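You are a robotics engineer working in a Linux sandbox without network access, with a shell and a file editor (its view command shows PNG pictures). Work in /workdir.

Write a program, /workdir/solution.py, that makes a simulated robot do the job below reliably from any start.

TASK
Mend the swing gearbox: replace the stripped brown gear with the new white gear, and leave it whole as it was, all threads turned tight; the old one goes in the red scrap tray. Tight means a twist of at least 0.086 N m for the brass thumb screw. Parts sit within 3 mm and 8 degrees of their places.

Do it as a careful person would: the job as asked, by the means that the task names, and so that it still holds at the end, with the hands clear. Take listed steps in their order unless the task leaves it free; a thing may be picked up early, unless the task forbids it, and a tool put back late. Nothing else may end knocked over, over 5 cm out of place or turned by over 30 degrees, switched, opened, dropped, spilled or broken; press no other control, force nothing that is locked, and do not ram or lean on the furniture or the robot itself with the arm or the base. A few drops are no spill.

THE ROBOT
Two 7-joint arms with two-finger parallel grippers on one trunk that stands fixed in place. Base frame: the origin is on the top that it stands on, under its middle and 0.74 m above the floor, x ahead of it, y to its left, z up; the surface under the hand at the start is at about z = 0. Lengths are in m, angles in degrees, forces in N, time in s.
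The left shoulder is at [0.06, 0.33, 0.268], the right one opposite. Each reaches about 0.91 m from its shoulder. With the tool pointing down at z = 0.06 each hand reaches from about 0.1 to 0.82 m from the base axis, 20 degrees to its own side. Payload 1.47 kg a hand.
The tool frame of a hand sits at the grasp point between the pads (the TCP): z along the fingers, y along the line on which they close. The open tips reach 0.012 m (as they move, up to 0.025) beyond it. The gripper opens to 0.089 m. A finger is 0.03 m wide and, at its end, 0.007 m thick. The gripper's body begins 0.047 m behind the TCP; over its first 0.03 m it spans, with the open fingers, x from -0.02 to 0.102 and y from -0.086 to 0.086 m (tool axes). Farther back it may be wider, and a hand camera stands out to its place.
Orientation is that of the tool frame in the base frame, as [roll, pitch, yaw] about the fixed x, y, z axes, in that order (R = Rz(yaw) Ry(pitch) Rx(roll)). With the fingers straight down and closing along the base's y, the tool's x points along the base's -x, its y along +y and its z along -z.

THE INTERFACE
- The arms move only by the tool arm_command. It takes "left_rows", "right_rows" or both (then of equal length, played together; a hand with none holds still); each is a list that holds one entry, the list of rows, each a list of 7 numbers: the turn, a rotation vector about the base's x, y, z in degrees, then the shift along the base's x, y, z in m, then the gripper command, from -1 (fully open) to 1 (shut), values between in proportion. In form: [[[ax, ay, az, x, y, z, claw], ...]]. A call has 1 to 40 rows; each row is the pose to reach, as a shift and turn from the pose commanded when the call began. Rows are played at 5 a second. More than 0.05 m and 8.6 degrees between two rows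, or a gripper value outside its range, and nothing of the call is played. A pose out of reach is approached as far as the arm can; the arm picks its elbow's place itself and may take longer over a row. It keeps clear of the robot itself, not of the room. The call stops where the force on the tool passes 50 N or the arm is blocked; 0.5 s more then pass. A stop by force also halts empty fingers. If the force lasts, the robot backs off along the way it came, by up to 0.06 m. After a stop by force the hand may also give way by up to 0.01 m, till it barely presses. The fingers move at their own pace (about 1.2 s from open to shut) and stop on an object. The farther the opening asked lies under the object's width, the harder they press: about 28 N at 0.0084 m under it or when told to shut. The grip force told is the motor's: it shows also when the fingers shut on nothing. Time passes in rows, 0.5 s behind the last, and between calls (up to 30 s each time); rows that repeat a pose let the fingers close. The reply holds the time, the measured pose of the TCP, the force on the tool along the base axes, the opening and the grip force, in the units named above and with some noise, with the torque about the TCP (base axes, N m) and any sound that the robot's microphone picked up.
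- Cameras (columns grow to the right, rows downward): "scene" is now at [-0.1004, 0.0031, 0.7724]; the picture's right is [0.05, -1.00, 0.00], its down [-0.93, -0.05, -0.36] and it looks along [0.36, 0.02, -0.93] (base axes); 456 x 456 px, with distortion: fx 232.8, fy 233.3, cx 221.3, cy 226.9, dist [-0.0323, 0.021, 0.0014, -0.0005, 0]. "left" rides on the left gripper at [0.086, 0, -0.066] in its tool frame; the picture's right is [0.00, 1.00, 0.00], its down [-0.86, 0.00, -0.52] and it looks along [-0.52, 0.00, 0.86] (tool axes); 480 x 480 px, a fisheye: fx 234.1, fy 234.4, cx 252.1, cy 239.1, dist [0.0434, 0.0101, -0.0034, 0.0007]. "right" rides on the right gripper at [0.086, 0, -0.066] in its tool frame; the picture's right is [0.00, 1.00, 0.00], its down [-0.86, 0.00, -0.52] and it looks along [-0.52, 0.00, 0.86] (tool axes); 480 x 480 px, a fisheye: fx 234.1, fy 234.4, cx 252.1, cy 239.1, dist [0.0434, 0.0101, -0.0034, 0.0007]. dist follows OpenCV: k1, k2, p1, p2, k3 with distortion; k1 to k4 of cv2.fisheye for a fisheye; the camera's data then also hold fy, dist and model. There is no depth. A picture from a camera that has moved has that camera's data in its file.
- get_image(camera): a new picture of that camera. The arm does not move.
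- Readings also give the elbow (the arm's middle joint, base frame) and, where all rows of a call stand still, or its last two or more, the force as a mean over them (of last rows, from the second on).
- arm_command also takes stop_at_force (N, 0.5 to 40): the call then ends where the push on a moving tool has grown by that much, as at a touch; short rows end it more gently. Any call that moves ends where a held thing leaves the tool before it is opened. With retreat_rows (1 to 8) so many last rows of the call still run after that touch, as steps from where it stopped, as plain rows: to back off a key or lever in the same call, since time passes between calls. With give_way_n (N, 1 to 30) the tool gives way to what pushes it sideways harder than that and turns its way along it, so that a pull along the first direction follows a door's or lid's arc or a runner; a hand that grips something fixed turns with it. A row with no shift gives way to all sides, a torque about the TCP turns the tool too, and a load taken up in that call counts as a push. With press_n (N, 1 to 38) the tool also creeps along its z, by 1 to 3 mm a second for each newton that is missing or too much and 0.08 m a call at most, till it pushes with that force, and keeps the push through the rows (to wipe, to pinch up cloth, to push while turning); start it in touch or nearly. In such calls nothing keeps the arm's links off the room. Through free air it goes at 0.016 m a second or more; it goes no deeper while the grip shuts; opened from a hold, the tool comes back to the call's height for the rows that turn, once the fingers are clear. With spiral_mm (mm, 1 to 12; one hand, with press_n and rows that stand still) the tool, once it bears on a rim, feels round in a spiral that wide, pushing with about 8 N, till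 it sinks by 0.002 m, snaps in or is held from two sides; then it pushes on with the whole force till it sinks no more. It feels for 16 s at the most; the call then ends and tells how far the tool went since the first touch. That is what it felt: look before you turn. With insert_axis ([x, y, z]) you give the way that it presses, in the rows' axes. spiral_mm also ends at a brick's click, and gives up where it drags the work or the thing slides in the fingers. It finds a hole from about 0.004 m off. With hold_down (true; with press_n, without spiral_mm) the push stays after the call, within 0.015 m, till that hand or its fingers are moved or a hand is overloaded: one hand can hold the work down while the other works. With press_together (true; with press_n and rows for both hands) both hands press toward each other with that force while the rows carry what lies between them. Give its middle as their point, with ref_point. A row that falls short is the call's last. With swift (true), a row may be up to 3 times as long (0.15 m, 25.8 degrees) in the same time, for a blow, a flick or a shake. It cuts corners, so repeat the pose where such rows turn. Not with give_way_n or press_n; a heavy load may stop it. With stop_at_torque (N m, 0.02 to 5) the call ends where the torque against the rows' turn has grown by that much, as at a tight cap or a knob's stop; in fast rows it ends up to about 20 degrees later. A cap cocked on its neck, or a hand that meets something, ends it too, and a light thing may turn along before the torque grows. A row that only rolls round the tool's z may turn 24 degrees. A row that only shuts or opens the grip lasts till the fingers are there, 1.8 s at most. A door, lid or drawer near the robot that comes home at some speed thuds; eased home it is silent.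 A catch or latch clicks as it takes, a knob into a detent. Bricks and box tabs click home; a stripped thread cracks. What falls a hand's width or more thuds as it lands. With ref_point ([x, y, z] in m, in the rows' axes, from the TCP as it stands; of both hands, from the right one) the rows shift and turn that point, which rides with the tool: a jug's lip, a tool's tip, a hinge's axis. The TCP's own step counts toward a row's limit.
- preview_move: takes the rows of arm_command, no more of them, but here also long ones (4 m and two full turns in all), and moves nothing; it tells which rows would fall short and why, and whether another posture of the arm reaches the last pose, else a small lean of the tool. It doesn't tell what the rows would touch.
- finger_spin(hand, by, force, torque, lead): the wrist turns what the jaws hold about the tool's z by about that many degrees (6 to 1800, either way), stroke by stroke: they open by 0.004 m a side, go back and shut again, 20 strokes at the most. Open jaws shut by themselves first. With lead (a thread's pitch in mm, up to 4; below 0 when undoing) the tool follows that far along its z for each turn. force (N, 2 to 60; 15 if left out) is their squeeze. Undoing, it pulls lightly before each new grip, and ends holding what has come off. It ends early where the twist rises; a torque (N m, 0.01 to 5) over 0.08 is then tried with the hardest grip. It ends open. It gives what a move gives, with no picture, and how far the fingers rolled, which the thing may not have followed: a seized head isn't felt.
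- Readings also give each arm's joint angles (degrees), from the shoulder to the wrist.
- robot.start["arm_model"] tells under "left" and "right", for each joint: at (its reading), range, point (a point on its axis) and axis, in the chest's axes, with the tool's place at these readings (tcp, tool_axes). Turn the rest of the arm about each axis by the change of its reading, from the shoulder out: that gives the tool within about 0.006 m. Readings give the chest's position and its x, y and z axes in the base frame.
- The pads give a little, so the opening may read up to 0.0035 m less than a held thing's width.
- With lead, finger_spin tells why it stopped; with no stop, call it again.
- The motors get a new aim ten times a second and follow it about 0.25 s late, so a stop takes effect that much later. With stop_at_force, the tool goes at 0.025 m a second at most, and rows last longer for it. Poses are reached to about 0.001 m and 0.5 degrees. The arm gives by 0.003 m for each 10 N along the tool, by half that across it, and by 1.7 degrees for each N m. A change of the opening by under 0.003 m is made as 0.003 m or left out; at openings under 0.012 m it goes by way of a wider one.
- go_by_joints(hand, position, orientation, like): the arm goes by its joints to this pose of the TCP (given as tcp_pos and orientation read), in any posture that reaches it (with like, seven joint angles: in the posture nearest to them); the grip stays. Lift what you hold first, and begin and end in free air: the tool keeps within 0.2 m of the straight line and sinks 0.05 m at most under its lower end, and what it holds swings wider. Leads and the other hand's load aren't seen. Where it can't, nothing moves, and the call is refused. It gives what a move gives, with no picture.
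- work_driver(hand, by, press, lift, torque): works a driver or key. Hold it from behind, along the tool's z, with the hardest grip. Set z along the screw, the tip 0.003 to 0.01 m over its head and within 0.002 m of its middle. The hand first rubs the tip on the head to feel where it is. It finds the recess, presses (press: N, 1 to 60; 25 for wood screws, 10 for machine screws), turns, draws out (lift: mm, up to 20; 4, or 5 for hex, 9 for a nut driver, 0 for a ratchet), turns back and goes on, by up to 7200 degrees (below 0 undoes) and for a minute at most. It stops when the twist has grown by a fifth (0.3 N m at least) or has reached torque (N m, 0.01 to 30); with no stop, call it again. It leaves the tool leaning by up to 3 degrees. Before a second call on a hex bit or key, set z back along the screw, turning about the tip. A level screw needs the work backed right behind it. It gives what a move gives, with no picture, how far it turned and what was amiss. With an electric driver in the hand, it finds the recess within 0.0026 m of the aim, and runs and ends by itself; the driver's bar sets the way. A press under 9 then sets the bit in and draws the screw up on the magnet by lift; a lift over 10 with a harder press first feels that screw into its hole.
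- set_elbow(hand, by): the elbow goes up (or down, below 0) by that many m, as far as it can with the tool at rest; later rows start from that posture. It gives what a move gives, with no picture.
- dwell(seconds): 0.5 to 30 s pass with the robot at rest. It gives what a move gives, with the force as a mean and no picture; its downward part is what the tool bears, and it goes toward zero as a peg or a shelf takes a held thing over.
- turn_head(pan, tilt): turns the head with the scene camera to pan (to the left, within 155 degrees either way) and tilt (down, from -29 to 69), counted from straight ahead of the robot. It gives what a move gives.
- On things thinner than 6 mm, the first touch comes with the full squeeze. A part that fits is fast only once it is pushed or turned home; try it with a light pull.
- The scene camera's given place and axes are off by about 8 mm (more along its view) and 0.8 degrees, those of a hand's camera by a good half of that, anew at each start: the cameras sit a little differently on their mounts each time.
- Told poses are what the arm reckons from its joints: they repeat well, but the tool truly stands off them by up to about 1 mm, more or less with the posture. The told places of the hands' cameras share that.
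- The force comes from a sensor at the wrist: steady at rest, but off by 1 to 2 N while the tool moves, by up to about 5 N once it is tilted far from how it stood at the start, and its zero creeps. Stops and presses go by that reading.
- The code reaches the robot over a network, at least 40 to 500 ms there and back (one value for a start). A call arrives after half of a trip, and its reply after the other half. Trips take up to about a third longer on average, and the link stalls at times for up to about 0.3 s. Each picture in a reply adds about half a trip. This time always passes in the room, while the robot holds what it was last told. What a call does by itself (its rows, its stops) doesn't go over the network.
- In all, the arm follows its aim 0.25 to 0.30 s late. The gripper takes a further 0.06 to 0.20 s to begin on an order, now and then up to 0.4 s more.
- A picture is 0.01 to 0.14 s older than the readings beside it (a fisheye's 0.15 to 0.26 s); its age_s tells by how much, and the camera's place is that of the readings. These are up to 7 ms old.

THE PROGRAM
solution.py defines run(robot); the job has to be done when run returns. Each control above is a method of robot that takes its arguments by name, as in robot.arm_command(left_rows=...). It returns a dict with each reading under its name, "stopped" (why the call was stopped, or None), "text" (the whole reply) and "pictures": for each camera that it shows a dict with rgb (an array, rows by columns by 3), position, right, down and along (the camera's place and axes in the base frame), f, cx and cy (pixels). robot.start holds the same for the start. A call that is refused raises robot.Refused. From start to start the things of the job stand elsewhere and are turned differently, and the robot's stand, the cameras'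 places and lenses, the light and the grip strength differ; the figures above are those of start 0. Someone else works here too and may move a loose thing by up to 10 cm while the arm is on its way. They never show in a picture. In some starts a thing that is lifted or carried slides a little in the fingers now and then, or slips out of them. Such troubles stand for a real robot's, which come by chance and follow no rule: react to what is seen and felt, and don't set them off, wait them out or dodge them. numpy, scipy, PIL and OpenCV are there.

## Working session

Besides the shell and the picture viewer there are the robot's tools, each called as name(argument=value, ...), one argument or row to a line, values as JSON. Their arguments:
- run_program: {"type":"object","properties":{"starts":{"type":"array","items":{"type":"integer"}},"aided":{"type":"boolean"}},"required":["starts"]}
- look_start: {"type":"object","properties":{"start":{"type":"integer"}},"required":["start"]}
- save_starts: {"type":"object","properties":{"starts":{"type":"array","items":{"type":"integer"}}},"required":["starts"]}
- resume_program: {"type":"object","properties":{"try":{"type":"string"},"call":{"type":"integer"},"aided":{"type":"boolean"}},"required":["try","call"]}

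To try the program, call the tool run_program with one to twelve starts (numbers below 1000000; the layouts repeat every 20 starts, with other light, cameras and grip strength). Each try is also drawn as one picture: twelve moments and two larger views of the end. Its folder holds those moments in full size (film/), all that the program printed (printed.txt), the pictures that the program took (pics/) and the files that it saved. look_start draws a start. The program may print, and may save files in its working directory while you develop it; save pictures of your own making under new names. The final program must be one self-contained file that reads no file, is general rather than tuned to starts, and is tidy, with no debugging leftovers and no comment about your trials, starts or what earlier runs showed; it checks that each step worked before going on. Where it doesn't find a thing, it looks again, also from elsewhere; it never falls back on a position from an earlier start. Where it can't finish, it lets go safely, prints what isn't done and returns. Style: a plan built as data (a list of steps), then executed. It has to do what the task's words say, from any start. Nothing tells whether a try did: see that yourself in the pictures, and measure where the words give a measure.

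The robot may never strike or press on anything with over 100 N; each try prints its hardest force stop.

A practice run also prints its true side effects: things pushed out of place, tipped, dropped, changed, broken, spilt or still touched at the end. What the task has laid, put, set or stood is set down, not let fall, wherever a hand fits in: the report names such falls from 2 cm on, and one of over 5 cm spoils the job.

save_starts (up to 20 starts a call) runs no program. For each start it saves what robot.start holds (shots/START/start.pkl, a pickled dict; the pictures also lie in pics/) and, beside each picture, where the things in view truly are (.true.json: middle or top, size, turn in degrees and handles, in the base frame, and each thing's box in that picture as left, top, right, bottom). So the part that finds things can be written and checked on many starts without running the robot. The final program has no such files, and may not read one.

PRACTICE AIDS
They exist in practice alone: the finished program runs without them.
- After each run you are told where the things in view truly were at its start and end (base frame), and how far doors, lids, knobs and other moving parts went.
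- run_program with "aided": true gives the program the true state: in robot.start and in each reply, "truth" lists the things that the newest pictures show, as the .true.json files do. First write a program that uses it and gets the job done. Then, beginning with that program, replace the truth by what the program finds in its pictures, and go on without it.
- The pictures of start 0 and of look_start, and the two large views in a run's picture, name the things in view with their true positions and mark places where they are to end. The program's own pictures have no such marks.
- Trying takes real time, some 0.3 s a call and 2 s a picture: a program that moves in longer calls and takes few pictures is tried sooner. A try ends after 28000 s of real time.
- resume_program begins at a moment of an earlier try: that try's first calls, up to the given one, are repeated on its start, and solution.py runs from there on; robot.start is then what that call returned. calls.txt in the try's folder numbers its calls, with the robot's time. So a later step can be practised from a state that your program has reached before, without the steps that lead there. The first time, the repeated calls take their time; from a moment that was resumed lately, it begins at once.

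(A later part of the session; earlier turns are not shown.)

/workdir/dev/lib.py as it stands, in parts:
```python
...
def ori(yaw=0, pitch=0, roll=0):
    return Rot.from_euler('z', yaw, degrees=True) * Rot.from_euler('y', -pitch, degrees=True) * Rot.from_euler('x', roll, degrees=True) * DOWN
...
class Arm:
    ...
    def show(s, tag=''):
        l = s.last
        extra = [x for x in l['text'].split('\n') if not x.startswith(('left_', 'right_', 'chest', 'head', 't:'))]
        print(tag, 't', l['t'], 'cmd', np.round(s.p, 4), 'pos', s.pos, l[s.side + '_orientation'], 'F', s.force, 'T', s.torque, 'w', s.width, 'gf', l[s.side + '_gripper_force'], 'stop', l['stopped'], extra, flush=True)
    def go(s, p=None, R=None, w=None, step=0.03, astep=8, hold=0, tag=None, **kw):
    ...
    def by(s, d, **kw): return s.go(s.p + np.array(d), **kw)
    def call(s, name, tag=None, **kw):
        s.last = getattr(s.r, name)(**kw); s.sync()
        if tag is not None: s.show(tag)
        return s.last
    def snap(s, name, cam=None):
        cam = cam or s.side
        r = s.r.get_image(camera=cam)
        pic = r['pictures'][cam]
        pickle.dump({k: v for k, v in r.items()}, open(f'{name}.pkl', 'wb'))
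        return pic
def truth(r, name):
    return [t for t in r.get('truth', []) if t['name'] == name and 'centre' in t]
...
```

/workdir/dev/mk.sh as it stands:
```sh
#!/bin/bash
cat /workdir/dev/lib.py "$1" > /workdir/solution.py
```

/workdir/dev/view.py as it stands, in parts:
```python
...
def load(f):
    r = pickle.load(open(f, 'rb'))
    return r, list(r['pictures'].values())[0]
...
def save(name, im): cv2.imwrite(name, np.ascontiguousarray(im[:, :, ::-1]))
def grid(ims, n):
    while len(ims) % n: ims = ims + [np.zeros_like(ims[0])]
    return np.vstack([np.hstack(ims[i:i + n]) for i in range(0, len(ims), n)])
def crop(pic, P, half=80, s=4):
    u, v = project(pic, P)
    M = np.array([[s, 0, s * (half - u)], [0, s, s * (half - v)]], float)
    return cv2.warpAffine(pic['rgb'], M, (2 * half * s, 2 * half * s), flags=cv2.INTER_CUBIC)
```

View /workdir/v/box.png

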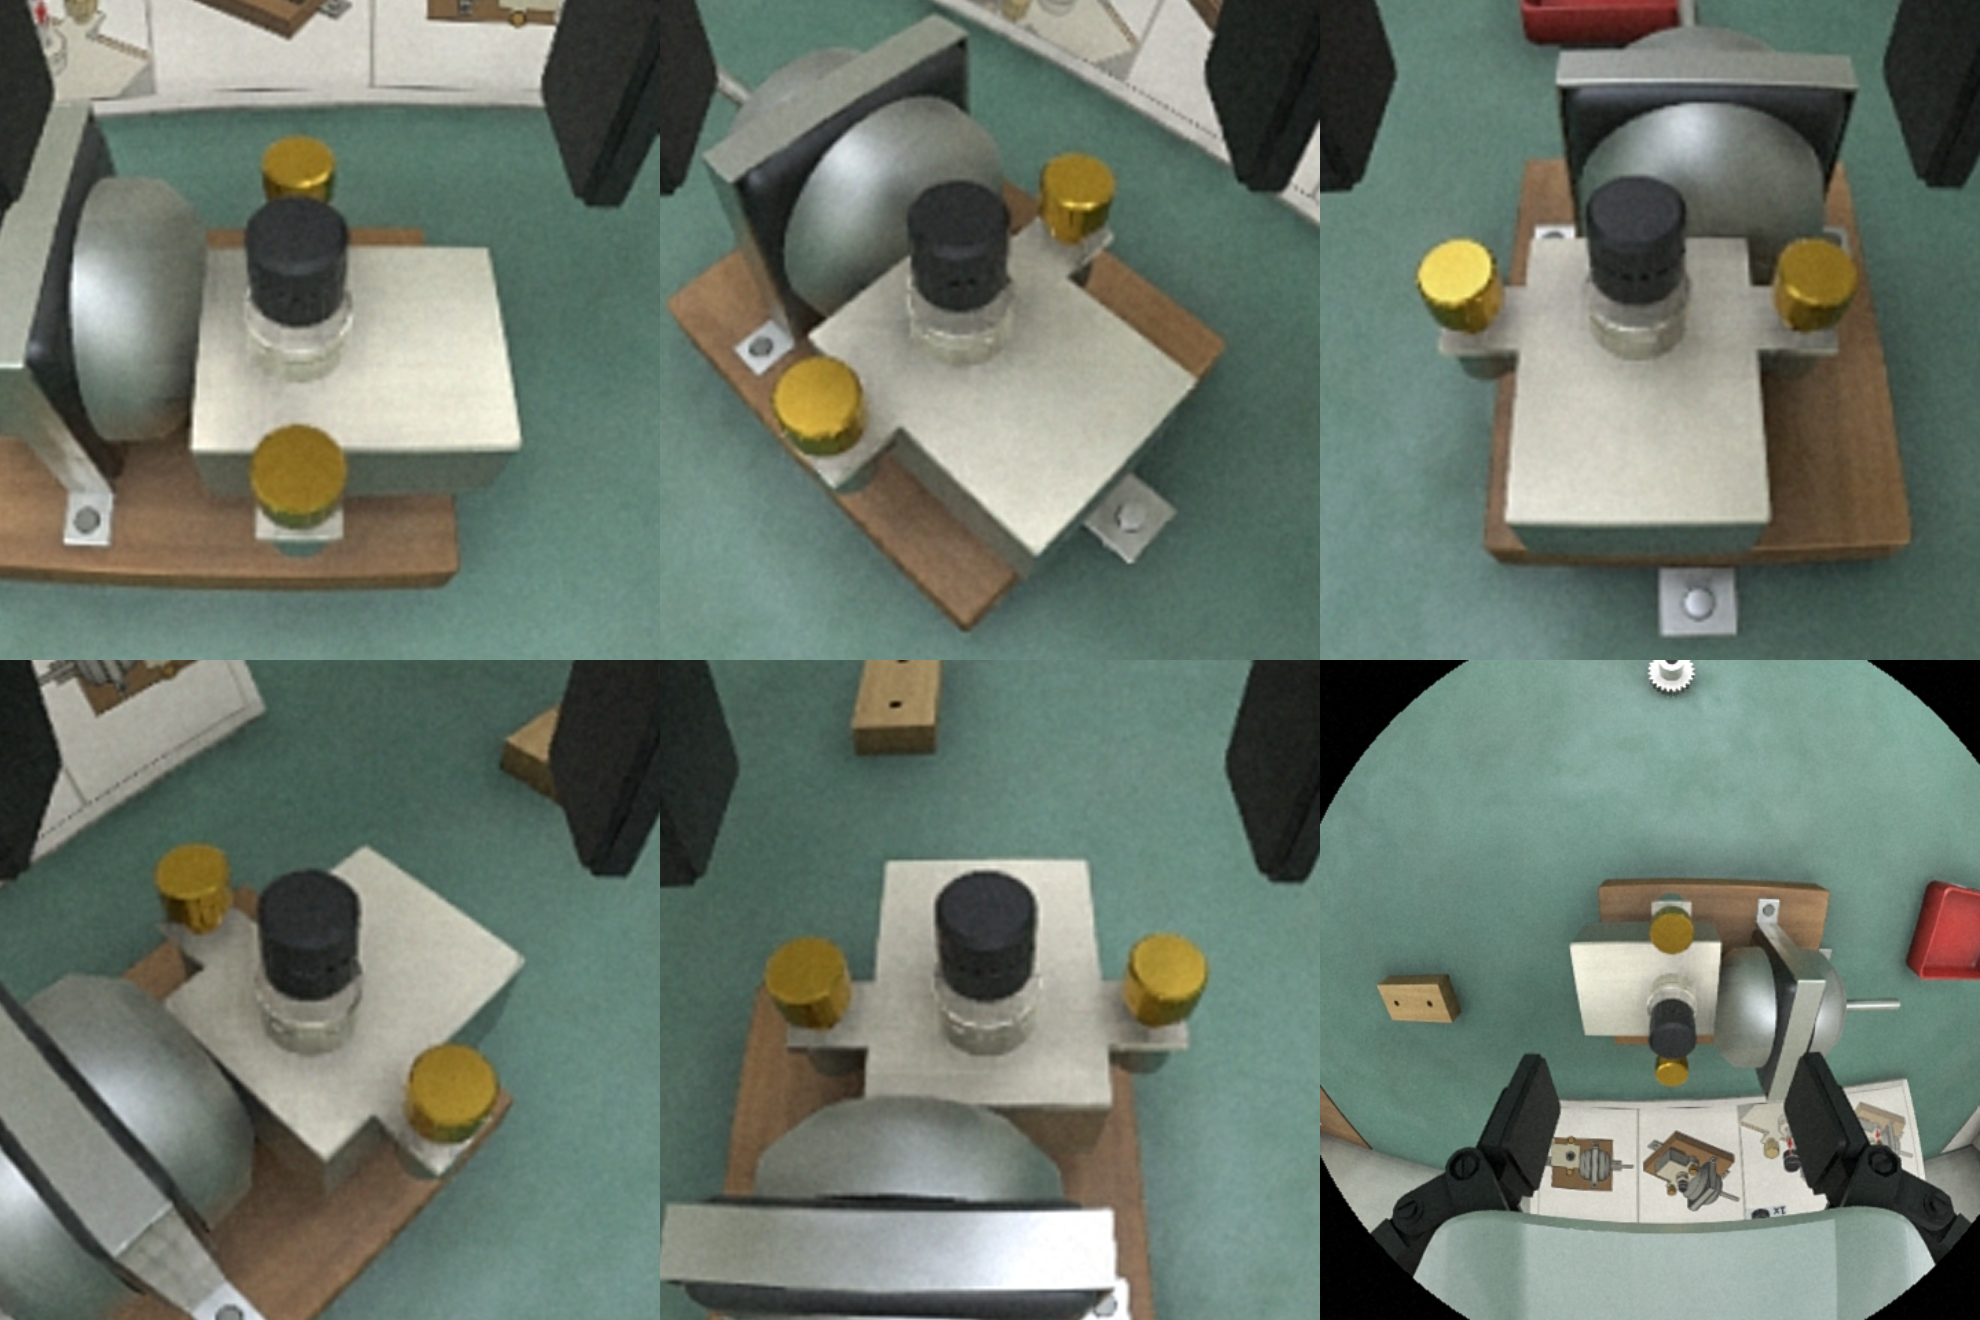

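```bash
cd /workdir; python3 - <<'E'
s=open('dev/lib.py').read()
s=s.replace("""extra = [x for x in l['text'].split('\\n') if not x.startswith(('left_', 'right_', 'chest', 'head', 't:'))]""","""extra = [x for x in l['text'].split('\\n') if not x.startswith(('left_', 'right_', 'chest', 'head', 't:', 'right joints', 'left joints'))]""")
s+='''
def tell(r, *names):
    for t in r.get('truth', []):
        if 'centre' in t and (not names or any(n in t['name'] for n in names)): print('   TRUE', t['name'], t['centre'], t['size'], t['yaw'], t['tilt'], t['foot_top_z'])
'''
s=s.replace("        return pic\n","        s.shot = r\n        return pic\n")
open('dev/lib.py','w').write(s)
E
cat > dev/e2.py <<'E'
def run(robot):
    L, A = Arm(robot, 'left'), Arm(robot, 'right')
    L.go([0.30, 0.42, 0.35])
    k = np.array(truth(robot.start, 'black swing knob')[0]['centre'])
    A.go([0.25, -0.17, 0.2], ori(0))
    for w in (0.089, 0.05, 0.035, 0.026, 0.018, 0.012, 0.0):
        A.go([0.25, -0.17, 0.032], w=w, hold=6, tag=f'w{w}')
        A.by([0, 0, -0.025], step=0.001, stop_at_force=2, tag='touch')
        A.call('dwell', seconds=0.5, tag='dwell')
        A.go([0.25, -0.17, 0.032])
        A.snap(f'fing{int(w*1000)}')
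    A.go([0.25, -0.17, 0.18], w=0.04)
    A.go([k[0], k[1], 0.16], tag='over')
    A.go([k[0], k[1], 0.099 + 0.024], step=0.01, hold=1, tag='down'); A.snap('knob0')
    A.go(w=0.005, hold=3, tag='grip'); A.snap('knob1')
    for i in range(6):
        A.by([0, 0, 0.003], step=0.001, hold=2, tag='pull')
    A.by([0, 0, 0.02], tag='up'); A.snap('knob2'); tell(A.shot, 'knob', 'cover')
E
dev/mk.sh dev/e2.py
```

```text
(no output)
```

run_program(
  starts=[5],
  aided=true,
)

```text
start 5: the program ran to its end; ended at 91 s after 51 calls; force stops 0; side effects: gb knob is still touched; picture: runs/003_start5/film.png
truly, at the start (base frame, m): white gear middle [0.145, -0.019, 0.013], turned 167.0 degrees; cream gearbox cover middle [0.323, -0.033, 0.081], turned -90.0 degrees; brass thumb screw middle [0.283, -0.02, 0.081], turned -90.0 degrees; brass thumb screw middle [0.363, -0.02, 0.081], turned -90.0 degrees; black swing knob middle [0.323, -0.02, 0.105], turned -90.0 degrees; red scrap tray top [0.303, 0.235, 0.004], turned -90.0 degrees; leaflet middle [0.588, 0.051, 0.133], turned -88.0 degrees; red scrap tray middle [0.303, 0.235, 0.012], turned -90.0 degrees; screw block middle [0.368, -0.255, 0.009], turned -90.0 degrees; black dimmer knob middle [0.353, 0.395, 0.008], turned -90.0 degrees; cream fan regulator middle [0.273, 0.425, 0.02], turned -90.0 degrees; blue regulator knob middle [0.353, 0.455, 0.008], turned -55.0 degrees
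truly, at the end (base frame, m): white gear middle [0.145, -0.019, 0.013], turned 167.0 degrees; cream gearbox cover middle [0.323, -0.033, 0.081], turned -90.0 degrees; brass thumb screw middle [0.283, -0.02, 0.081], turned -90.0 degrees; brass thumb screw middle [0.363, -0.02, 0.081], turned -90.0 degrees; black swing knob middle [0.322, -0.021, 0.143], turned -90.0 degrees; red scrap tray top [0.303, 0.235, 0.004], turned -90.0 degrees; leaflet middle [0.588, 0.051, 0.133], turned -88.0 degrees; screw block middle [0.368, -0.255, 0.009], turned -90.0 degrees; red scrap tray middle [0.303, 0.235, 0.012], turned -90.0 degrees; cream fan regulator middle [0.273, 0.425, 0.02], turned -90.0 degrees; black dimmer knob middle [0.353, 0.395, 0.008], turned -90.0 degrees; white socket module middle [0.273, 0.51, 0.015], turned -90.0 degrees; blue regulator knob middle [0.353, 0.455, 0.008], turned -55.0 degrees; grey dimmer module middle [0.353, 0.52, 0.02], turned -90.0 degrees; fan switchboard middle [0.333, 0.7, 0.023], turned -90.0 degrees
 0.6] T [-0.03  0.05  0.  ] w 0.0 gf 22.2 stop stopped in row 10 (right hand): the force on the tool changed by as much as was asked; the commanded pose now lies on the row's line, as far along as the tool got ["stopped in row 10 (right hand): the force on the tool changed by as much as was asked; the commanded pose now lies on the row's line, as far along as the tool got"]
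dwell t 65.2 cmd [ 0.2497 -0.1704  0.0245] pos [ 0.2497 -0.1704  0.0245] [180.0, 0.0, 179.9] F [0.1 0.  0.5] T [-0.03  0.03  0.  ] w 0.0 gf 22.6 stop None []
over t 70.8 cmd [ 0.323 -0.02   0.16 ] pos [ 0.3232 -0.0193  0.1601] [-179.9, -0.1, -180.0] F [ 0.2  0.  -0.4] T [ 0.01  0.03 -0.01] w 0.04 gf 0.1 stop None []
down t 72.8 cmd [ 0.323 -0.02   0.123] pos [ 0.3233 -0.02    0.1229] [180.0, 0.0, 179.9] F [ 0.2 -0.2  0.4] T [0.03 0.03 0.  ] w 0.04 gf 0.1 stop None []
grip t 75.6 cmd [ 0.323 -0.02   0.123] pos [ 0.3233 -0.0197  0.1231] [180.0, 0.0, -180.0] F [0.1 0.8 0.3] T [0.02 0.02 0.04] w 0.0196 gf 27.7 stop None []
pull t 78.2 cmd [ 0.323 -0.02   0.126] pos [ 0.3233 -0.0198  0.1231] [180.0, 0.0, -180.0] F [ 2.4  3.  -6.6] T [ 0.1  -0.04  0.04] w 0.0196 gf 28.3 stop None []
pull t 80.4 cmd [ 0.323 -0.02   0.129] pos [ 0.3233 -0.0198  0.1232] [180.0, 0.0, -180.0] F [  4.8   5.9 -13.2] T [ 0.14 -0.1   0.02] w 0.0196 gf 27.9 stop None []
pull t 82.5 cmd [ 0.323 -0.02   0.132] pos [ 0.3233 -0.0201  0.1317] [180.0, 0.0, 179.9] F [ 0.4 -0.1  0. ] T [ 0.03  0.06 -0.01] w 0.0196 gf 27.7 stop None ['heard: pop']
pull t 84.6 cmd [ 0.323 -0.02   0.135] pos [ 0.3233 -0.0199  0.1348] [180.0, 0.0, 179.9] F [ 0.1 -0.2  0. ] T [0.04 0.02 0.  ] w 0.0196 gf 28.0 stop None []
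pull t 86.7 cmd [ 0.323 -0.02   0.138] pos [ 0.3231 -0.0201  0.1377] [180.0, 0.0, 179.9] F [ 0.2 -0.1  0.1] T [0.02 0.02 0.  ] w 0.0196 gf 28.1 stop None []
pull t 88.8 cmd [ 0.323 -0.02   0.141] pos [ 0.3231 -0.0203  0.1408] [180.0, 0.0, 179.9] F [ 0.4 -0.3 -0.1] T [ 0.06  0.06 -0.01] w 0.0196 gf 27.8 stop None []
up t 89.9 cmd [ 0.323 -0.02   0.161] pos [ 0.3231 -0.0205  0.1612] [180.0, 0.0, 179.9] F [ 0.3 -0.3 -0.1] T [0.06 0.04 0.  ] w 0.0196 gf 27.9 stop None []
   TRUE cream gearbox cover [0.323, -0.033, 0.081] [0.074, 0.096, 0.017] -90.0 0 [0.072, 0.089]
   TRUE black swing knob [0.322, -0.021, 0.143] [0.02, 0.02, 0.02] -90.0 0 [0.133, 0.153]
   TRUE black dimmer knob [0.353, 0.395, 0.008] [0.018, 0.018, 0.016] -90.0 0 [0.0, 0.016]
   TRUE blue regulator knob [0.353, 0.455, 0.008] [0.029, 0.029, 0.016] -55.0 0 [0.0, 0.016]
```

```bash
cd /workdir; cat $(ls -d runs/* | tail -1)/printed.txt
```

```text
w0.089 t 8.2 cmd [ 0.25  -0.17   0.032] pos [ 0.2499 -0.1706  0.0319] [180.0, 0.0, 179.9] F [ 0.3 -0.2 -0.1] T [0.03 0.05 0.01] w 0.0888 gf 0.1 stop None []
touch t 13.3 cmd [ 0.25   -0.1703  0.0124] pos [ 0.25   -0.1703  0.0124] [180.0, 0.0, 179.9] F [ 0.3 -0.1 -0.1] T [0.01 0.05 0.  ] w 0.0888 gf 0.0 stop stopped in row 22 (right hand): the force on the tool changed by as much as was asked; the commanded pose now lies on the row's line, as far along as the tool got ["stopped in row 22 (right hand): the force on the tool changed by as much as was asked; the commanded pose now lies on the row's line, as far along as the tool got"]
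dwell t 14.7 cmd [ 0.2501 -0.1702  0.0125] pos [ 0.2501 -0.1702  0.0125] [180.0, 0.0, 179.9] F [ 0.3 -0.2 -0.1] T [0.03 0.05 0.  ] w 0.0888 gf 0.0 stop None []
w0.05 t 19.2 cmd [ 0.25  -0.17   0.032] pos [ 0.25   -0.1701  0.0319] [180.0, 0.0, 179.9] F [ 0.1 -0.1 -0.4] T [0.02 0.01 0.  ] w 0.0501 gf 0.2 stop None []
touch t 22.3 cmd [ 0.2502 -0.17    0.023 ] pos [ 0.2502 -0.17    0.023 ] [180.0, 0.0, 179.9] F [ 0.7 -0.1  0.3] T [0.03 0.06 0.  ] w 0.0501 gf 0.1 stop stopped in row 11 (right hand): the force on the tool changed by as much as was asked; the commanded pose now lies on the row's line, as far along as the tool got ["stopped in row 11 (right hand): the force on the tool changed by as much as was asked; the commanded pose now lies on the row's line, as far along as the tool got"]
dwell t 23.7 cmd [ 0.2501 -0.17    0.023 ] pos [ 0.2501 -0.17    0.023 ] [180.0, 0.0, 179.9] F [ 0.4 -0.1  0.2] T [0.02 0.03 0.01] w 0.0501 gf 0.1 stop None []
w0.035 t 28.0 cmd [ 0.25  -0.17   0.032] pos [ 0.2496 -0.1704  0.0321] [180.0, 0.0, 179.9] F [ 0.1 -0.1 -0.2] T [ 0.03  0.01 -0.01] w 0.0348 gf 0.1 stop None []
touch t 30.8 cmd [ 0.25   -0.1701  0.0246] pos [ 0.25   -0.1701  0.0246] [180.0, 0.0, 179.9] F [ 0.3 -0.2  0.6] T [ 0.02  0.06 -0.01] w 0.0348 gf 0.1 stop stopped in row 10 (right hand): the force on the tool changed by as much as was asked; the commanded pose now lies on the row's line, as far along as the tool got ["stopped in row 10 (right hand): the force on the tool changed by as much as was asked; the commanded pose now lies on the row's line, as far along as the tool got"]
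dwell t 32.2 cmd [ 0.25   -0.1701  0.0246] pos [ 0.25   -0.1701  0.0246] [180.0, 0.0, 179.9] F [ 0.3 -0.1  0.2] T [0.02 0.06 0.  ] w 0.0348 gf 0.1 stop None []
w0.026 t 36.4 cmd [ 0.25  -0.17   0.032] pos [ 0.2498 -0.1702  0.0321] [180.0, 0.0, 179.9] F [ 0.2 -0.2  0. ] T [ 0.04  0.02 -0.01] w 0.026 gf 0.0 stop None []
touch t 39.0 cmd [ 0.2498 -0.1699  0.0252] pos [ 0.2498 -0.1699  0.0252] [180.0, 0.0, 179.9] F [ 0.2 -0.2  0. ] T [ 0.04  0.03 -0.01] w 0.026 gf 0.1 stop stopped in row 9 (right hand): the force on the tool changed by as much as was asked; the commanded pose now lies on the row's line, as far along as the tool got ["stopped in row 9 (right hand): the force on the tool changed by as much as was asked; the commanded pose now lies on the row's line, as far along as the tool got"]
dwell t 40.3 cmd [ 0.2499 -0.1698  0.0253] pos [ 0.2499 -0.1698  0.0253] [180.0, 0.0, 179.9] F [ 0.2 -0.1  0. ] T [ 0.01  0.02 -0.01] w 0.026 gf 0.1 stop None []
w0.018 t 44.4 cmd [ 0.25  -0.17   0.032] pos [ 0.2498 -0.17    0.0314] [180.0, 0.0, 179.9] F [ 0.1 -0.2 -0.3] T [ 0.02  0.01 -0.01] w 0.0179 gf 0.1 stop None []
touch t 47.1 cmd [ 0.2503 -0.1698  0.0253] pos [ 0.2503 -0.1698  0.0253] [180.0, 0.0, 179.9] F [0.3 0.2 0.3] T [-0.01  0.03 -0.01] w 0.0179 gf 0.0 stop stopped in row 9 (right hand): the force on the tool changed by as much as was asked; the commanded pose now lies on the row's line, as far along as the tool got ["stopped in row 9 (right hand): the force on the tool changed by as much as was asked; the commanded pose now lies on the row's line, as far along as the tool got"]
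dwell t 48.5 cmd [ 0.2502 -0.1698  0.0253] pos [ 0.2502 -0.1698  0.0253] [180.0, 0.0, 179.9] F [0.2 0.1 0.4] T [-0.01  0.02  0.  ] w 0.0179 gf 0.0 stop None []
w0.012 t 52.7 cmd [ 0.25  -0.17   0.032] pos [ 0.25   -0.17    0.0321] [180.0, 0.0, 179.9] F [ 0.3 -0.1 -0.2] T [ 0.    0.06 -0.01] w 0.012 gf 0.0 stop None []
touch t 55.2 cmd [ 0.2499 -0.1699  0.0253] pos [ 0.2499 -0.1699  0.0253] [180.0, 0.0, 179.9] F [0.  0.  0.5] T [ 0.    0.   -0.01] w 0.012 gf 0.1 stop stopped in row 8 (right hand): the force on the tool changed by as much as was asked; the commanded pose now lies on the row's line, as far along as the tool got ["stopped in row 8 (right hand): the force on the tool changed by as much as was asked; the commanded pose now lies on the row's line, as far along as the tool got"]
dwell t 56.5 cmd [ 0.2499 -0.1698  0.0253] pos [ 0.2499 -0.1698  0.0253] [180.0, 0.0, 179.9] F [-0.2  0.   0.4] T [ 0.   -0.01 -0.01] w 0.012 gf 0.0 stop None []
w0.0 t 60.9 cmd [ 0.25  -0.17   0.032] pos [ 0.2498 -0.1701  0.0325] [180.0, 0.0, 179.9] F [ 0.1  0.1 -0.2] T [ 0.    0.01 -0.02] w 0.0 gf 22.4 stop None []
touch t 63.8 cmd [ 0.2497 -0.1704  0.0245] pos [ 0.2497 -0.1704  0.0245] [180.0, 0.0, 179.9] F [0.3 0.2 0.6] T [-0.03  0.05  0.  ] w 0.0 gf 22.2 stop stopped in row 10 (right hand): the force on the tool changed by as much as was asked; the commanded pose now lies on the row's line, as far along as the tool got ["stopped in row 10 (right hand): the force on the tool changed by as much as was asked; the commanded pose now lies on the row's line, as far along as the tool got"]
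dwell t 65.2 cmd [ 0.2497 -0.1704  0.0245] pos [ 0.2497 -0.1704  0.0245] [180.0, 0.0, 179.9] F [0.1 0.  0.5] T [-0.03  0.03  0.  ] w 0.0 gf 22.6 stop None []
over t 70.8 cmd [ 0.323 -0.02   0.16 ] pos [ 0.3232 -0.0193  0.1601] [-179.9, -0.1, -180.0] F [ 0.2  0.  -0.4] T [ 0.01  0.03 -0.01] w 0.04 gf 0.1 stop None []
down t 72.8 cmd [ 0.323 -0.02   0.123] pos [ 0.3233 -0.02    0.1229] [180.0, 0.0, 179.9] F [ 0.2 -0.2  0.4] T [0.03 0.03 0.  ] w 0.04 gf 0.1 stop None []
grip t 75.6 cmd [ 0.323 -0.02   0.123] pos [ 0.3233 -0.0197  0.1231] [180.0, 0.0, -180.0] F [0.1 0.8 0.3] T [0.02 0.02 0.04] w 0.0196 gf 27.7 stop None []
pull t 78.2 cmd [ 0.323 -0.02   0.126] pos [ 0.3233 -0.0198  0.1231] [180.0, 0.0, -180.0] F [ 2.4  3.  -6.6] T [ 0.1  -0.04  0.04] w 0.0196 gf 28.3 stop None []
pull t 80.4 cmd [ 0.323 -0.02   0.129] pos [ 0.3233 -0.0198  0.1232] [180.0, 0.0, -180.0] F [  4.8   5.9 -13.2] T [ 0.14 -0.1   0.02] w 0.0196 gf 27.9 stop None []
pull t 82.5 cmd [ 0.323 -0.02   0.132] pos [ 0.3233 -0.0201  0.1317] [180.0, 0.0, 179.9] F [ 0.4 -0.1  0. ] T [ 0.03  0.06 -0.01] w 0.0196 gf 27.7 stop None ['heard: pop']
pull t 84.6 cmd [ 0.323 -0.02   0.135] pos [ 0.3233 -0.0199  0.1348] [180.0, 0.0, 179.9] F [ 0.1 -0.2  0. ] T [0.04 0.02 0.  ] w 0.0196 gf 28.0 stop None []
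pull t 86.7 cmd [ 0.323 -0.02   0.138] pos [ 0.3231 -0.0201  0.1377] [180.0, 0.0, 179.9] F [ 0.2 -0.1  0.1] T [0.02 0.02 0.  ] w 0.0196 gf 28.1 stop None []
pull t 88.8 cmd [ 0.323 -0.02   0.141] pos [ 0.3231 -0.0203  0.1408] [180.0, 0.0, 179.9] F [ 0.4 -0.3 -0.1] T [ 0.06  0.06 -0.01] w 0.0196 gf 27.8 stop None []
up t 89.9 cmd [ 0.323 -0.02   0.161] pos [ 0.3231 -0.0205  0.1612] [180.0, 0.0, 179.9] F [ 0.3 -0.3 -0.1] T [0.06 0.04 0.  ] w 0.0196 gf 27.9 stop None []
   TRUE cream gearbox cover [0.323, -0.033, 0.081] [0.074, 0.096, 0.017] -90.0 0 [0.072, 0.089]
   TRUE black swing knob [0.322, -0.021, 0.143] [0.02, 0.02, 0.02] -90.0 0 [0.133, 0.153]
   TRUE black dimmer knob [0.353, 0.395, 0.008] [0.018, 0.018, 0.016] -90.0 0 [0.0, 0.016]
   TRUE blue regulator knob [0.353, 0.455, 0.008] [0.029, 0.029, 0.016] -55.0 0 [0.0, 0.016]
```

```bash
cd /workdir; python3 - <<'E'
import sys; sys.path.insert(0,'dev')
from view import *
ims=[]
for n in ('knob0','knob1','knob2','fing0','fing18','fing35'):
    r,p=load(f'runs/003_start5/{n}.pkl')
    ims.append(crop(p,np.array(r['right_tcp_pos'])-[0,0,0.03],80,4)[::-1,::-1])
save('v/a.png',grid(ims,3))
E
cat runs/003_start5/calls.txt | tail -12
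```

```text
40 72.8 s arm_command
41 73.1 s get_image
42 75.6 s arm_command
43 76.0 s get_image
44 78.2 s arm_command
45 80.4 s arm_command
46 82.5 s arm_command
47 84.6 s arm_command
48 86.7 s arm_command
49 88.8 s arm_command
50 89.9 s arm_command
51 90.2 s get_imageTraceback (most recent call last):
  File "<stdin>", line 6, in <module>
KeyError: 'right_tcp_pos'
```

View /workdir/v/a.png

```text
The path /workdir/v/a.png does not exist. Please provide a valid path.
```

```bash
cd /workdir; python3 - <<'E'
import sys; sys.path.insert(0,'dev')
from view import *
r,p=load(f'runs/003_start5/knob0.pkl'); print(r.keys(), r['text'])
ims=[]
for n in ('knob0','knob1','knob2','fing0','fing18','fing35'):
    r,p=load(f'runs/003_start5/{n}.pkl')
    ims.append(crop(p,p['position']+[0.086,0,-0.096],80,4)[::-1,::-1])
save('v/a.png',grid(ims,3))
E
```

```text
dict_keys(['stopped', 'text', 'taken', 'truth', 'pictures']) taken
```

View /workdir/v/a.png

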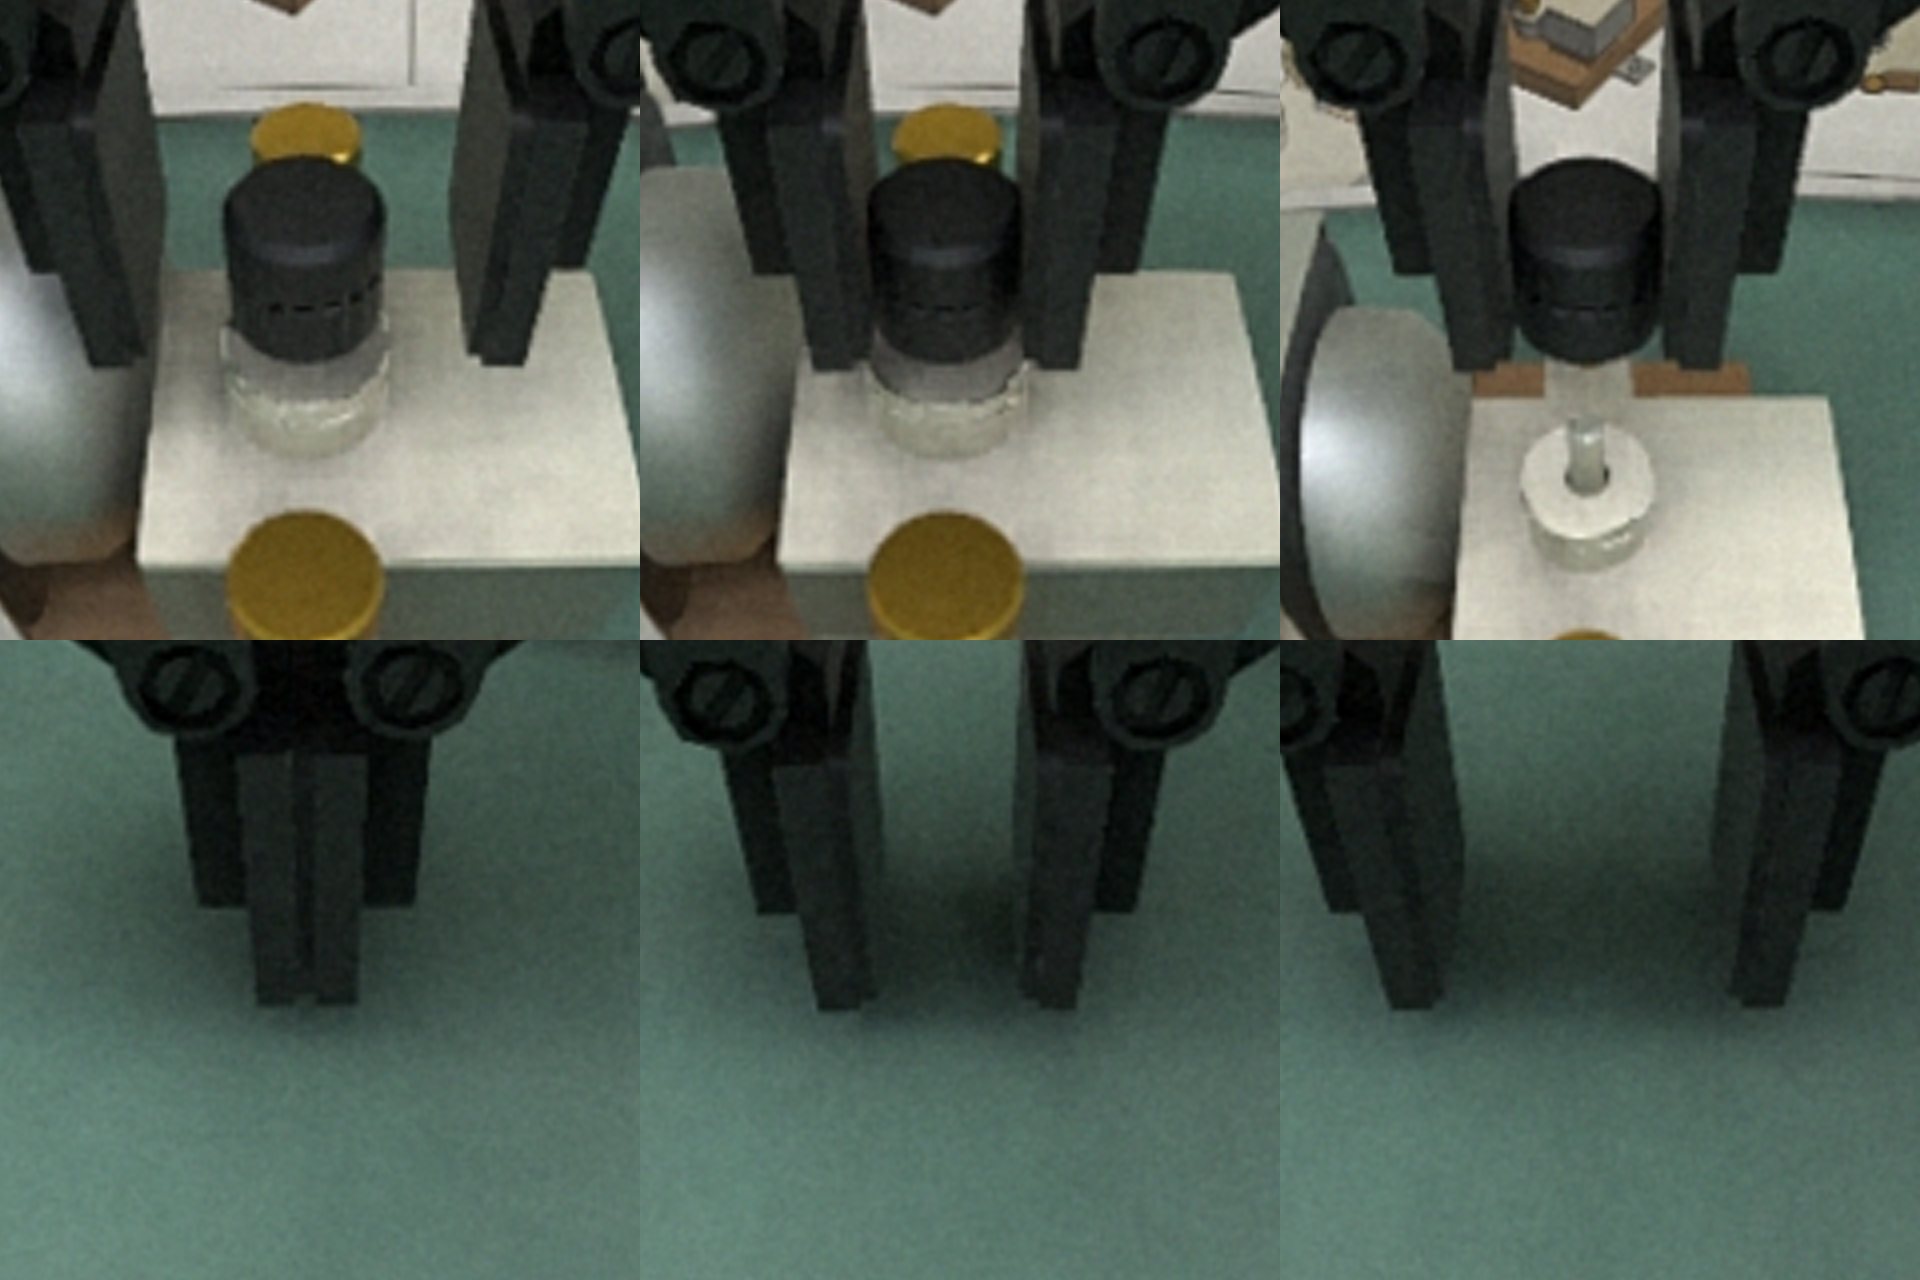

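```bash
cd /workdir; python3 - <<'E'
s=open('dev/lib.py').read()
s=s.replace("pickle.dump({k: v for k, v in r.items()}, open","pickle.dump({**s.last, **r}, open")
s=s.replace("'stop', l['stopped'], extra","extra")
open('dev/lib.py','w').write(s)
E
cat > dev/e3.py <<'E'
def run(robot):
    A = Arm(robot, 'right') if 'right_tcp_pos' in robot.start else None
    if A is None:
        robot.start = robot.dwell(seconds=0.5); A = Arm(robot, 'right')
    A.c = 1
    k = np.array([0.323, -0.02, 0.105])
    A.go([0.25, -0.17, 0.16], ori(0))
    A.go([0.25, -0.17, 0.036])
    A.by([0, 0, -0.015], step=0.001, stop_at_force=2, tag='touch')
    A.go(w=0.032, hold=2, tag='open'); A.snap('knobdown'); tell(A.shot, 'swing knob')
    A.go([0.25, -0.17, 0.16])
    s = k + [-0.04, 0, 0]
    A.go([s[0], s[1], 0.16], w=0.03)
    A.go([s[0], s[1], 0.084 + 0.0253], step=0.01, hold=1, tag='down'); A.snap('s0')
    print(A.last['right_joint angles'])
    for i in range(6):
        A.call('finger_spin', tag='spin', hand='right', by=-360, force=30, lead=-1.0)
        print(A.last['right_joint angles'])
        A.snap(f's{i+1}'); tell(A.shot, 'thumb')
        if A.width < 0.0195: break
E
dev/mk.sh dev/e3.py
```

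```text
(no output)
```

resume_program(
  try="003_start5",
  call=50,
  aided=true,
)

```text
start 5: the program ran to its end; ended at 307 s after 21 calls; force stops 0; side effects: gb screw is still touched; picture: runs/004_start5/film.png
truly, at the start (base frame, m): white gear middle [0.145, -0.019, 0.013], turned 167.0 degrees; cream gearbox cover middle [0.323, -0.033, 0.081], turned -90.0 degrees; brass thumb screw middle [0.283, -0.02, 0.081], turned -90.0 degrees; brass thumb screw middle [0.363, -0.02, 0.081], turned -90.0 degrees; black swing knob middle [0.323, -0.02, 0.105], turned -90.0 degrees; red scrap tray top [0.303, 0.235, 0.004], turned -90.0 degrees; leaflet middle [0.588, 0.051, 0.133], turned -88.0 degrees; red scrap tray middle [0.303, 0.235, 0.012], turned -90.0 degrees; screw block middle [0.368, -0.255, 0.009], turned -90.0 degrees; black dimmer knob middle [0.353, 0.395, 0.008], turned -90.0 degrees; cream fan regulator middle [0.273, 0.425, 0.02], turned -90.0 degrees; blue regulator knob middle [0.353, 0.455, 0.008], turned -55.0 degrees
truly, at the end (base frame, m): white gear middle [0.145, -0.019, 0.013], turned 167.0 degrees; cream gearbox cover middle [0.323, -0.033, 0.081], turned -90.0 degrees; brass thumb screw middle [0.283, -0.02, 0.09], turned -91.0 degrees; brass thumb screw middle [0.363, -0.02, 0.081], turned -90.0 degrees; black swing knob middle [0.249, -0.169, 0.01], turned -90.0 degrees; red scrap tray top [0.303, 0.235, 0.004], turned -90.0 degrees; screw block middle [0.368, -0.255, 0.009], turned -90.0 degrees; red scrap tray middle [0.303, 0.235, 0.012], turned -90.0 degrees; leaflet middle [0.588, 0.051, 0.133], turned -88.0 degrees; cream fan regulator middle [0.273, 0.425, 0.02], turned -90.0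 degrees; black dimmer knob middle [0.353, 0.395, 0.008], turned -90.0 degrees; white socket module middle [0.273, 0.51, 0.015], turned -90.0 degrees; blue regulator knob middle [0.353, 0.455, 0.008], turned -55.0 degrees; grey dimmer module middle [0.353, 0.52, 0.02], turned -90.0 degrees; fan switchboard middle [0.333, 0.7, 0.023], turned -90.0 degrees
[180.0, 0.0, 179.9] F [ 0.  -0.2  0.2] T [0.04 0.   0.01] w 0.0276 gf 0.1 ['fingers rolled: -360.0', 'strokes: 3']
[45.5, -5.8, 8.9, 144.8, 1.4, 41.0, -126.6]
   TRUE brass thumb screw [0.283, -0.02, 0.082] [0.018, 0.018, 0.028] -90.0 0 [0.068, 0.096]
   TRUE brass thumb screw [0.363, -0.02, 0.081] [0.018, 0.018, 0.028] -90.0 0 [0.067, 0.095]
spin t 174.1 cmd [ 0.2825 -0.0199  0.1107] pos [ 0.2825 -0.0199  0.1107] [-179.8, 0.0, 179.9] F [ 0.1 -0.4  0.4] T [0.08 0.   0.  ] w 0.0276 gf 0.3 ['fingers rolled: -360.0', 'strokes: 3']
[41.4, -5.9, 13.0, 144.6, 1.8, 41.3, -126.9]
   TRUE brass thumb screw [0.283, -0.02, 0.083] [0.018, 0.018, 0.028] -90.0 0 [0.069, 0.097]
   TRUE brass thumb screw [0.363, -0.02, 0.081] [0.018, 0.018, 0.028] -90.0 0 [0.067, 0.095]
spin t 208.2 cmd [ 0.2826 -0.02    0.1114] pos [ 0.2826 -0.02    0.1114] [-179.9, 0.2, -179.7] F [ 0.2 -0.2  0.4] T [0.04 0.02 0.  ] w 0.0276 gf 0.0 ['fingers rolled: -360.0', 'strokes: 3']
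[39.7, -6.2, 14.8, 144.8, 2.1, 41.2, -127.4]
   TRUE brass thumb screw [0.283, -0.02, 0.083] [0.018, 0.018, 0.028] -90.0 0 [0.069, 0.097]
   TRUE brass thumb screw [0.363, -0.02, 0.081] [0.018, 0.018, 0.028] -90.0 0 [0.067, 0.095]
spin t 241.5 cmd [ 0.2831 -0.0202  0.1119] pos [ 0.2831 -0.0202  0.1119] [179.5, 0.3, -179.7] F [ 0.1 -0.4  0.4] T [0.07 0.   0.01] w 0.0276 gf 0.1 ['fingers rolled: -360.0', 'strokes: 3']
[38.9, -6.6, 15.4, 145.2, 2.7, 40.6, -128.1]
   TRUE brass thumb screw [0.283, -0.02, 0.084] [0.018, 0.018, 0.028] -90.0 0 [0.07, 0.098]
   TRUE brass thumb screw [0.363, -0.02, 0.081] [0.018, 0.018, 0.028] -90.0 0 [0.067, 0.095]
spin t 275.0 cmd [ 0.2819 -0.0204  0.1125] pos [ 0.2819 -0.0204  0.1125] [179.0, 0.2, 180.0] F [ 0.3 -0.4  0.2] T [0.07 0.04 0.01] w 0.0276 gf 0.0 ['fingers rolled: -360.0', 'strokes: 3']
[38.8, -7.0, 15.5, 145.7, 3.6, 40.3, -128.5]
   TRUE brass thumb screw [0.283, -0.02, 0.085] [0.018, 0.018, 0.028] -91.0 0 [0.071, 0.099]
   TRUE brass thumb screw [0.363, -0.02, 0.081] [0.018, 0.018, 0.028] -90.0 0 [0.067, 0.095]
spin t 306.5 cmd [ 0.2818 -0.0206  0.1183] pos [ 0.2818 -0.0206  0.1183] [178.9, 0.0, 179.9] F [ 0.3 -0.4  0. ] T [0.06 0.03 0.01] w 0.0179 gf 28.1 ['fingers rolled: -360.0', 'strokes: 3', 'stopped: it has come off its thread and is still held']
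[38.8, -7.9, 15.3, 145.4, 4.2, 41.4, -129.0]
   TRUE brass thumb screw [0.283, -0.02, 0.09] [0.018, 0.018, 0.028] -91.0 2 [0.076, 0.105]
   TRUE brass thumb screw [0.363, -0.02, 0.081] [0.018, 0.018, 0.028] -90.0 0 [0.067, 0.095]
```

```bash
cd /workdir; head -12 runs/004_start5/printed.txt; python3 - <<'E'
import sys; sys.path.insert(0,'dev')
from view import *
ims=[]
for n in ('knobdown','s0','s1','s3','s5','s6'):
    r,p=load(f'runs/004_start5/{n}.pkl')
    ims.append(crop(p,p['position']+[0.086,0,-0.096],80,4)[::-1,::-1])
save('v/a.png',grid(ims,3))
E
```

```text
touch t 96.9 cmd [ 0.2506 -0.1693  0.0278] pos [ 0.2506 -0.1693  0.0278] [180.0, 0.0, 179.9] F [ 0.2 -0.3  0.4] T [0.06 0.02 0.  ] w 0.0196 gf 27.8 ["stopped in row 10 (right hand): the force on the tool changed by as much as was asked; the commanded pose now lies on the row's line, as far along as the tool got"]
open t 98.8 cmd [ 0.2506 -0.1693  0.0278] pos [ 0.2498 -0.1692  0.0278] [180.0, 0.0, 179.9] F [ 0.1 -0.3  0. ] T [0.05 0.02 0.01] w 0.0316 gf 0.0 []
   TRUE black swing knob [0.249, -0.169, 0.01] [0.02, 0.02, 0.02] -90.0 0 [0.0, 0.02]
down t 105.8 cmd [ 0.283  -0.02    0.1093] pos [ 0.2821 -0.0207  0.1089] [179.9, -0.1, 179.9] F [ 0.1 -0.5  0.2] T [0.08 0.01 0.  ] w 0.0289 gf 0.1 []
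[53.1, -5.8, 1.2, 145.1, 0.3, 40.7, -125.8]
spin t 140.5 cmd [ 0.2823 -0.0201  0.1099] pos [ 0.2823 -0.0201  0.1099] [180.0, 0.0, 179.9] F [ 0.  -0.2  0.2] T [0.04 0.   0.01] w 0.0276 gf 0.1 ['fingers rolled: -360.0', 'strokes: 3']
[45.5, -5.8, 8.9, 144.8, 1.4, 41.0, -126.6]
   TRUE brass thumb screw [0.283, -0.02, 0.082] [0.018, 0.018, 0.028] -90.0 0 [0.068, 0.096]
   TRUE brass thumb screw [0.363, -0.02, 0.081] [0.018, 0.018, 0.028] -90.0 0 [0.067, 0.095]
spin t 174.1 cmd [ 0.2825 -0.0199  0.1107] pos [ 0.2825 -0.0199  0.1107] [-179.8, 0.0, 179.9] F [ 0.1 -0.4  0.4] T [0.08 0.   0.  ] w 0.0276 gf 0.3 ['fingers rolled: -360.0', 'strokes: 3']
[41.4, -5.9, 13.0, 144.6, 1.8, 41.3, -126.9]
   TRUE brass thumb screw [0.283, -0.02, 0.083] [0.018, 0.018, 0.028] -90.0 0 [0.069, 0.097]
```

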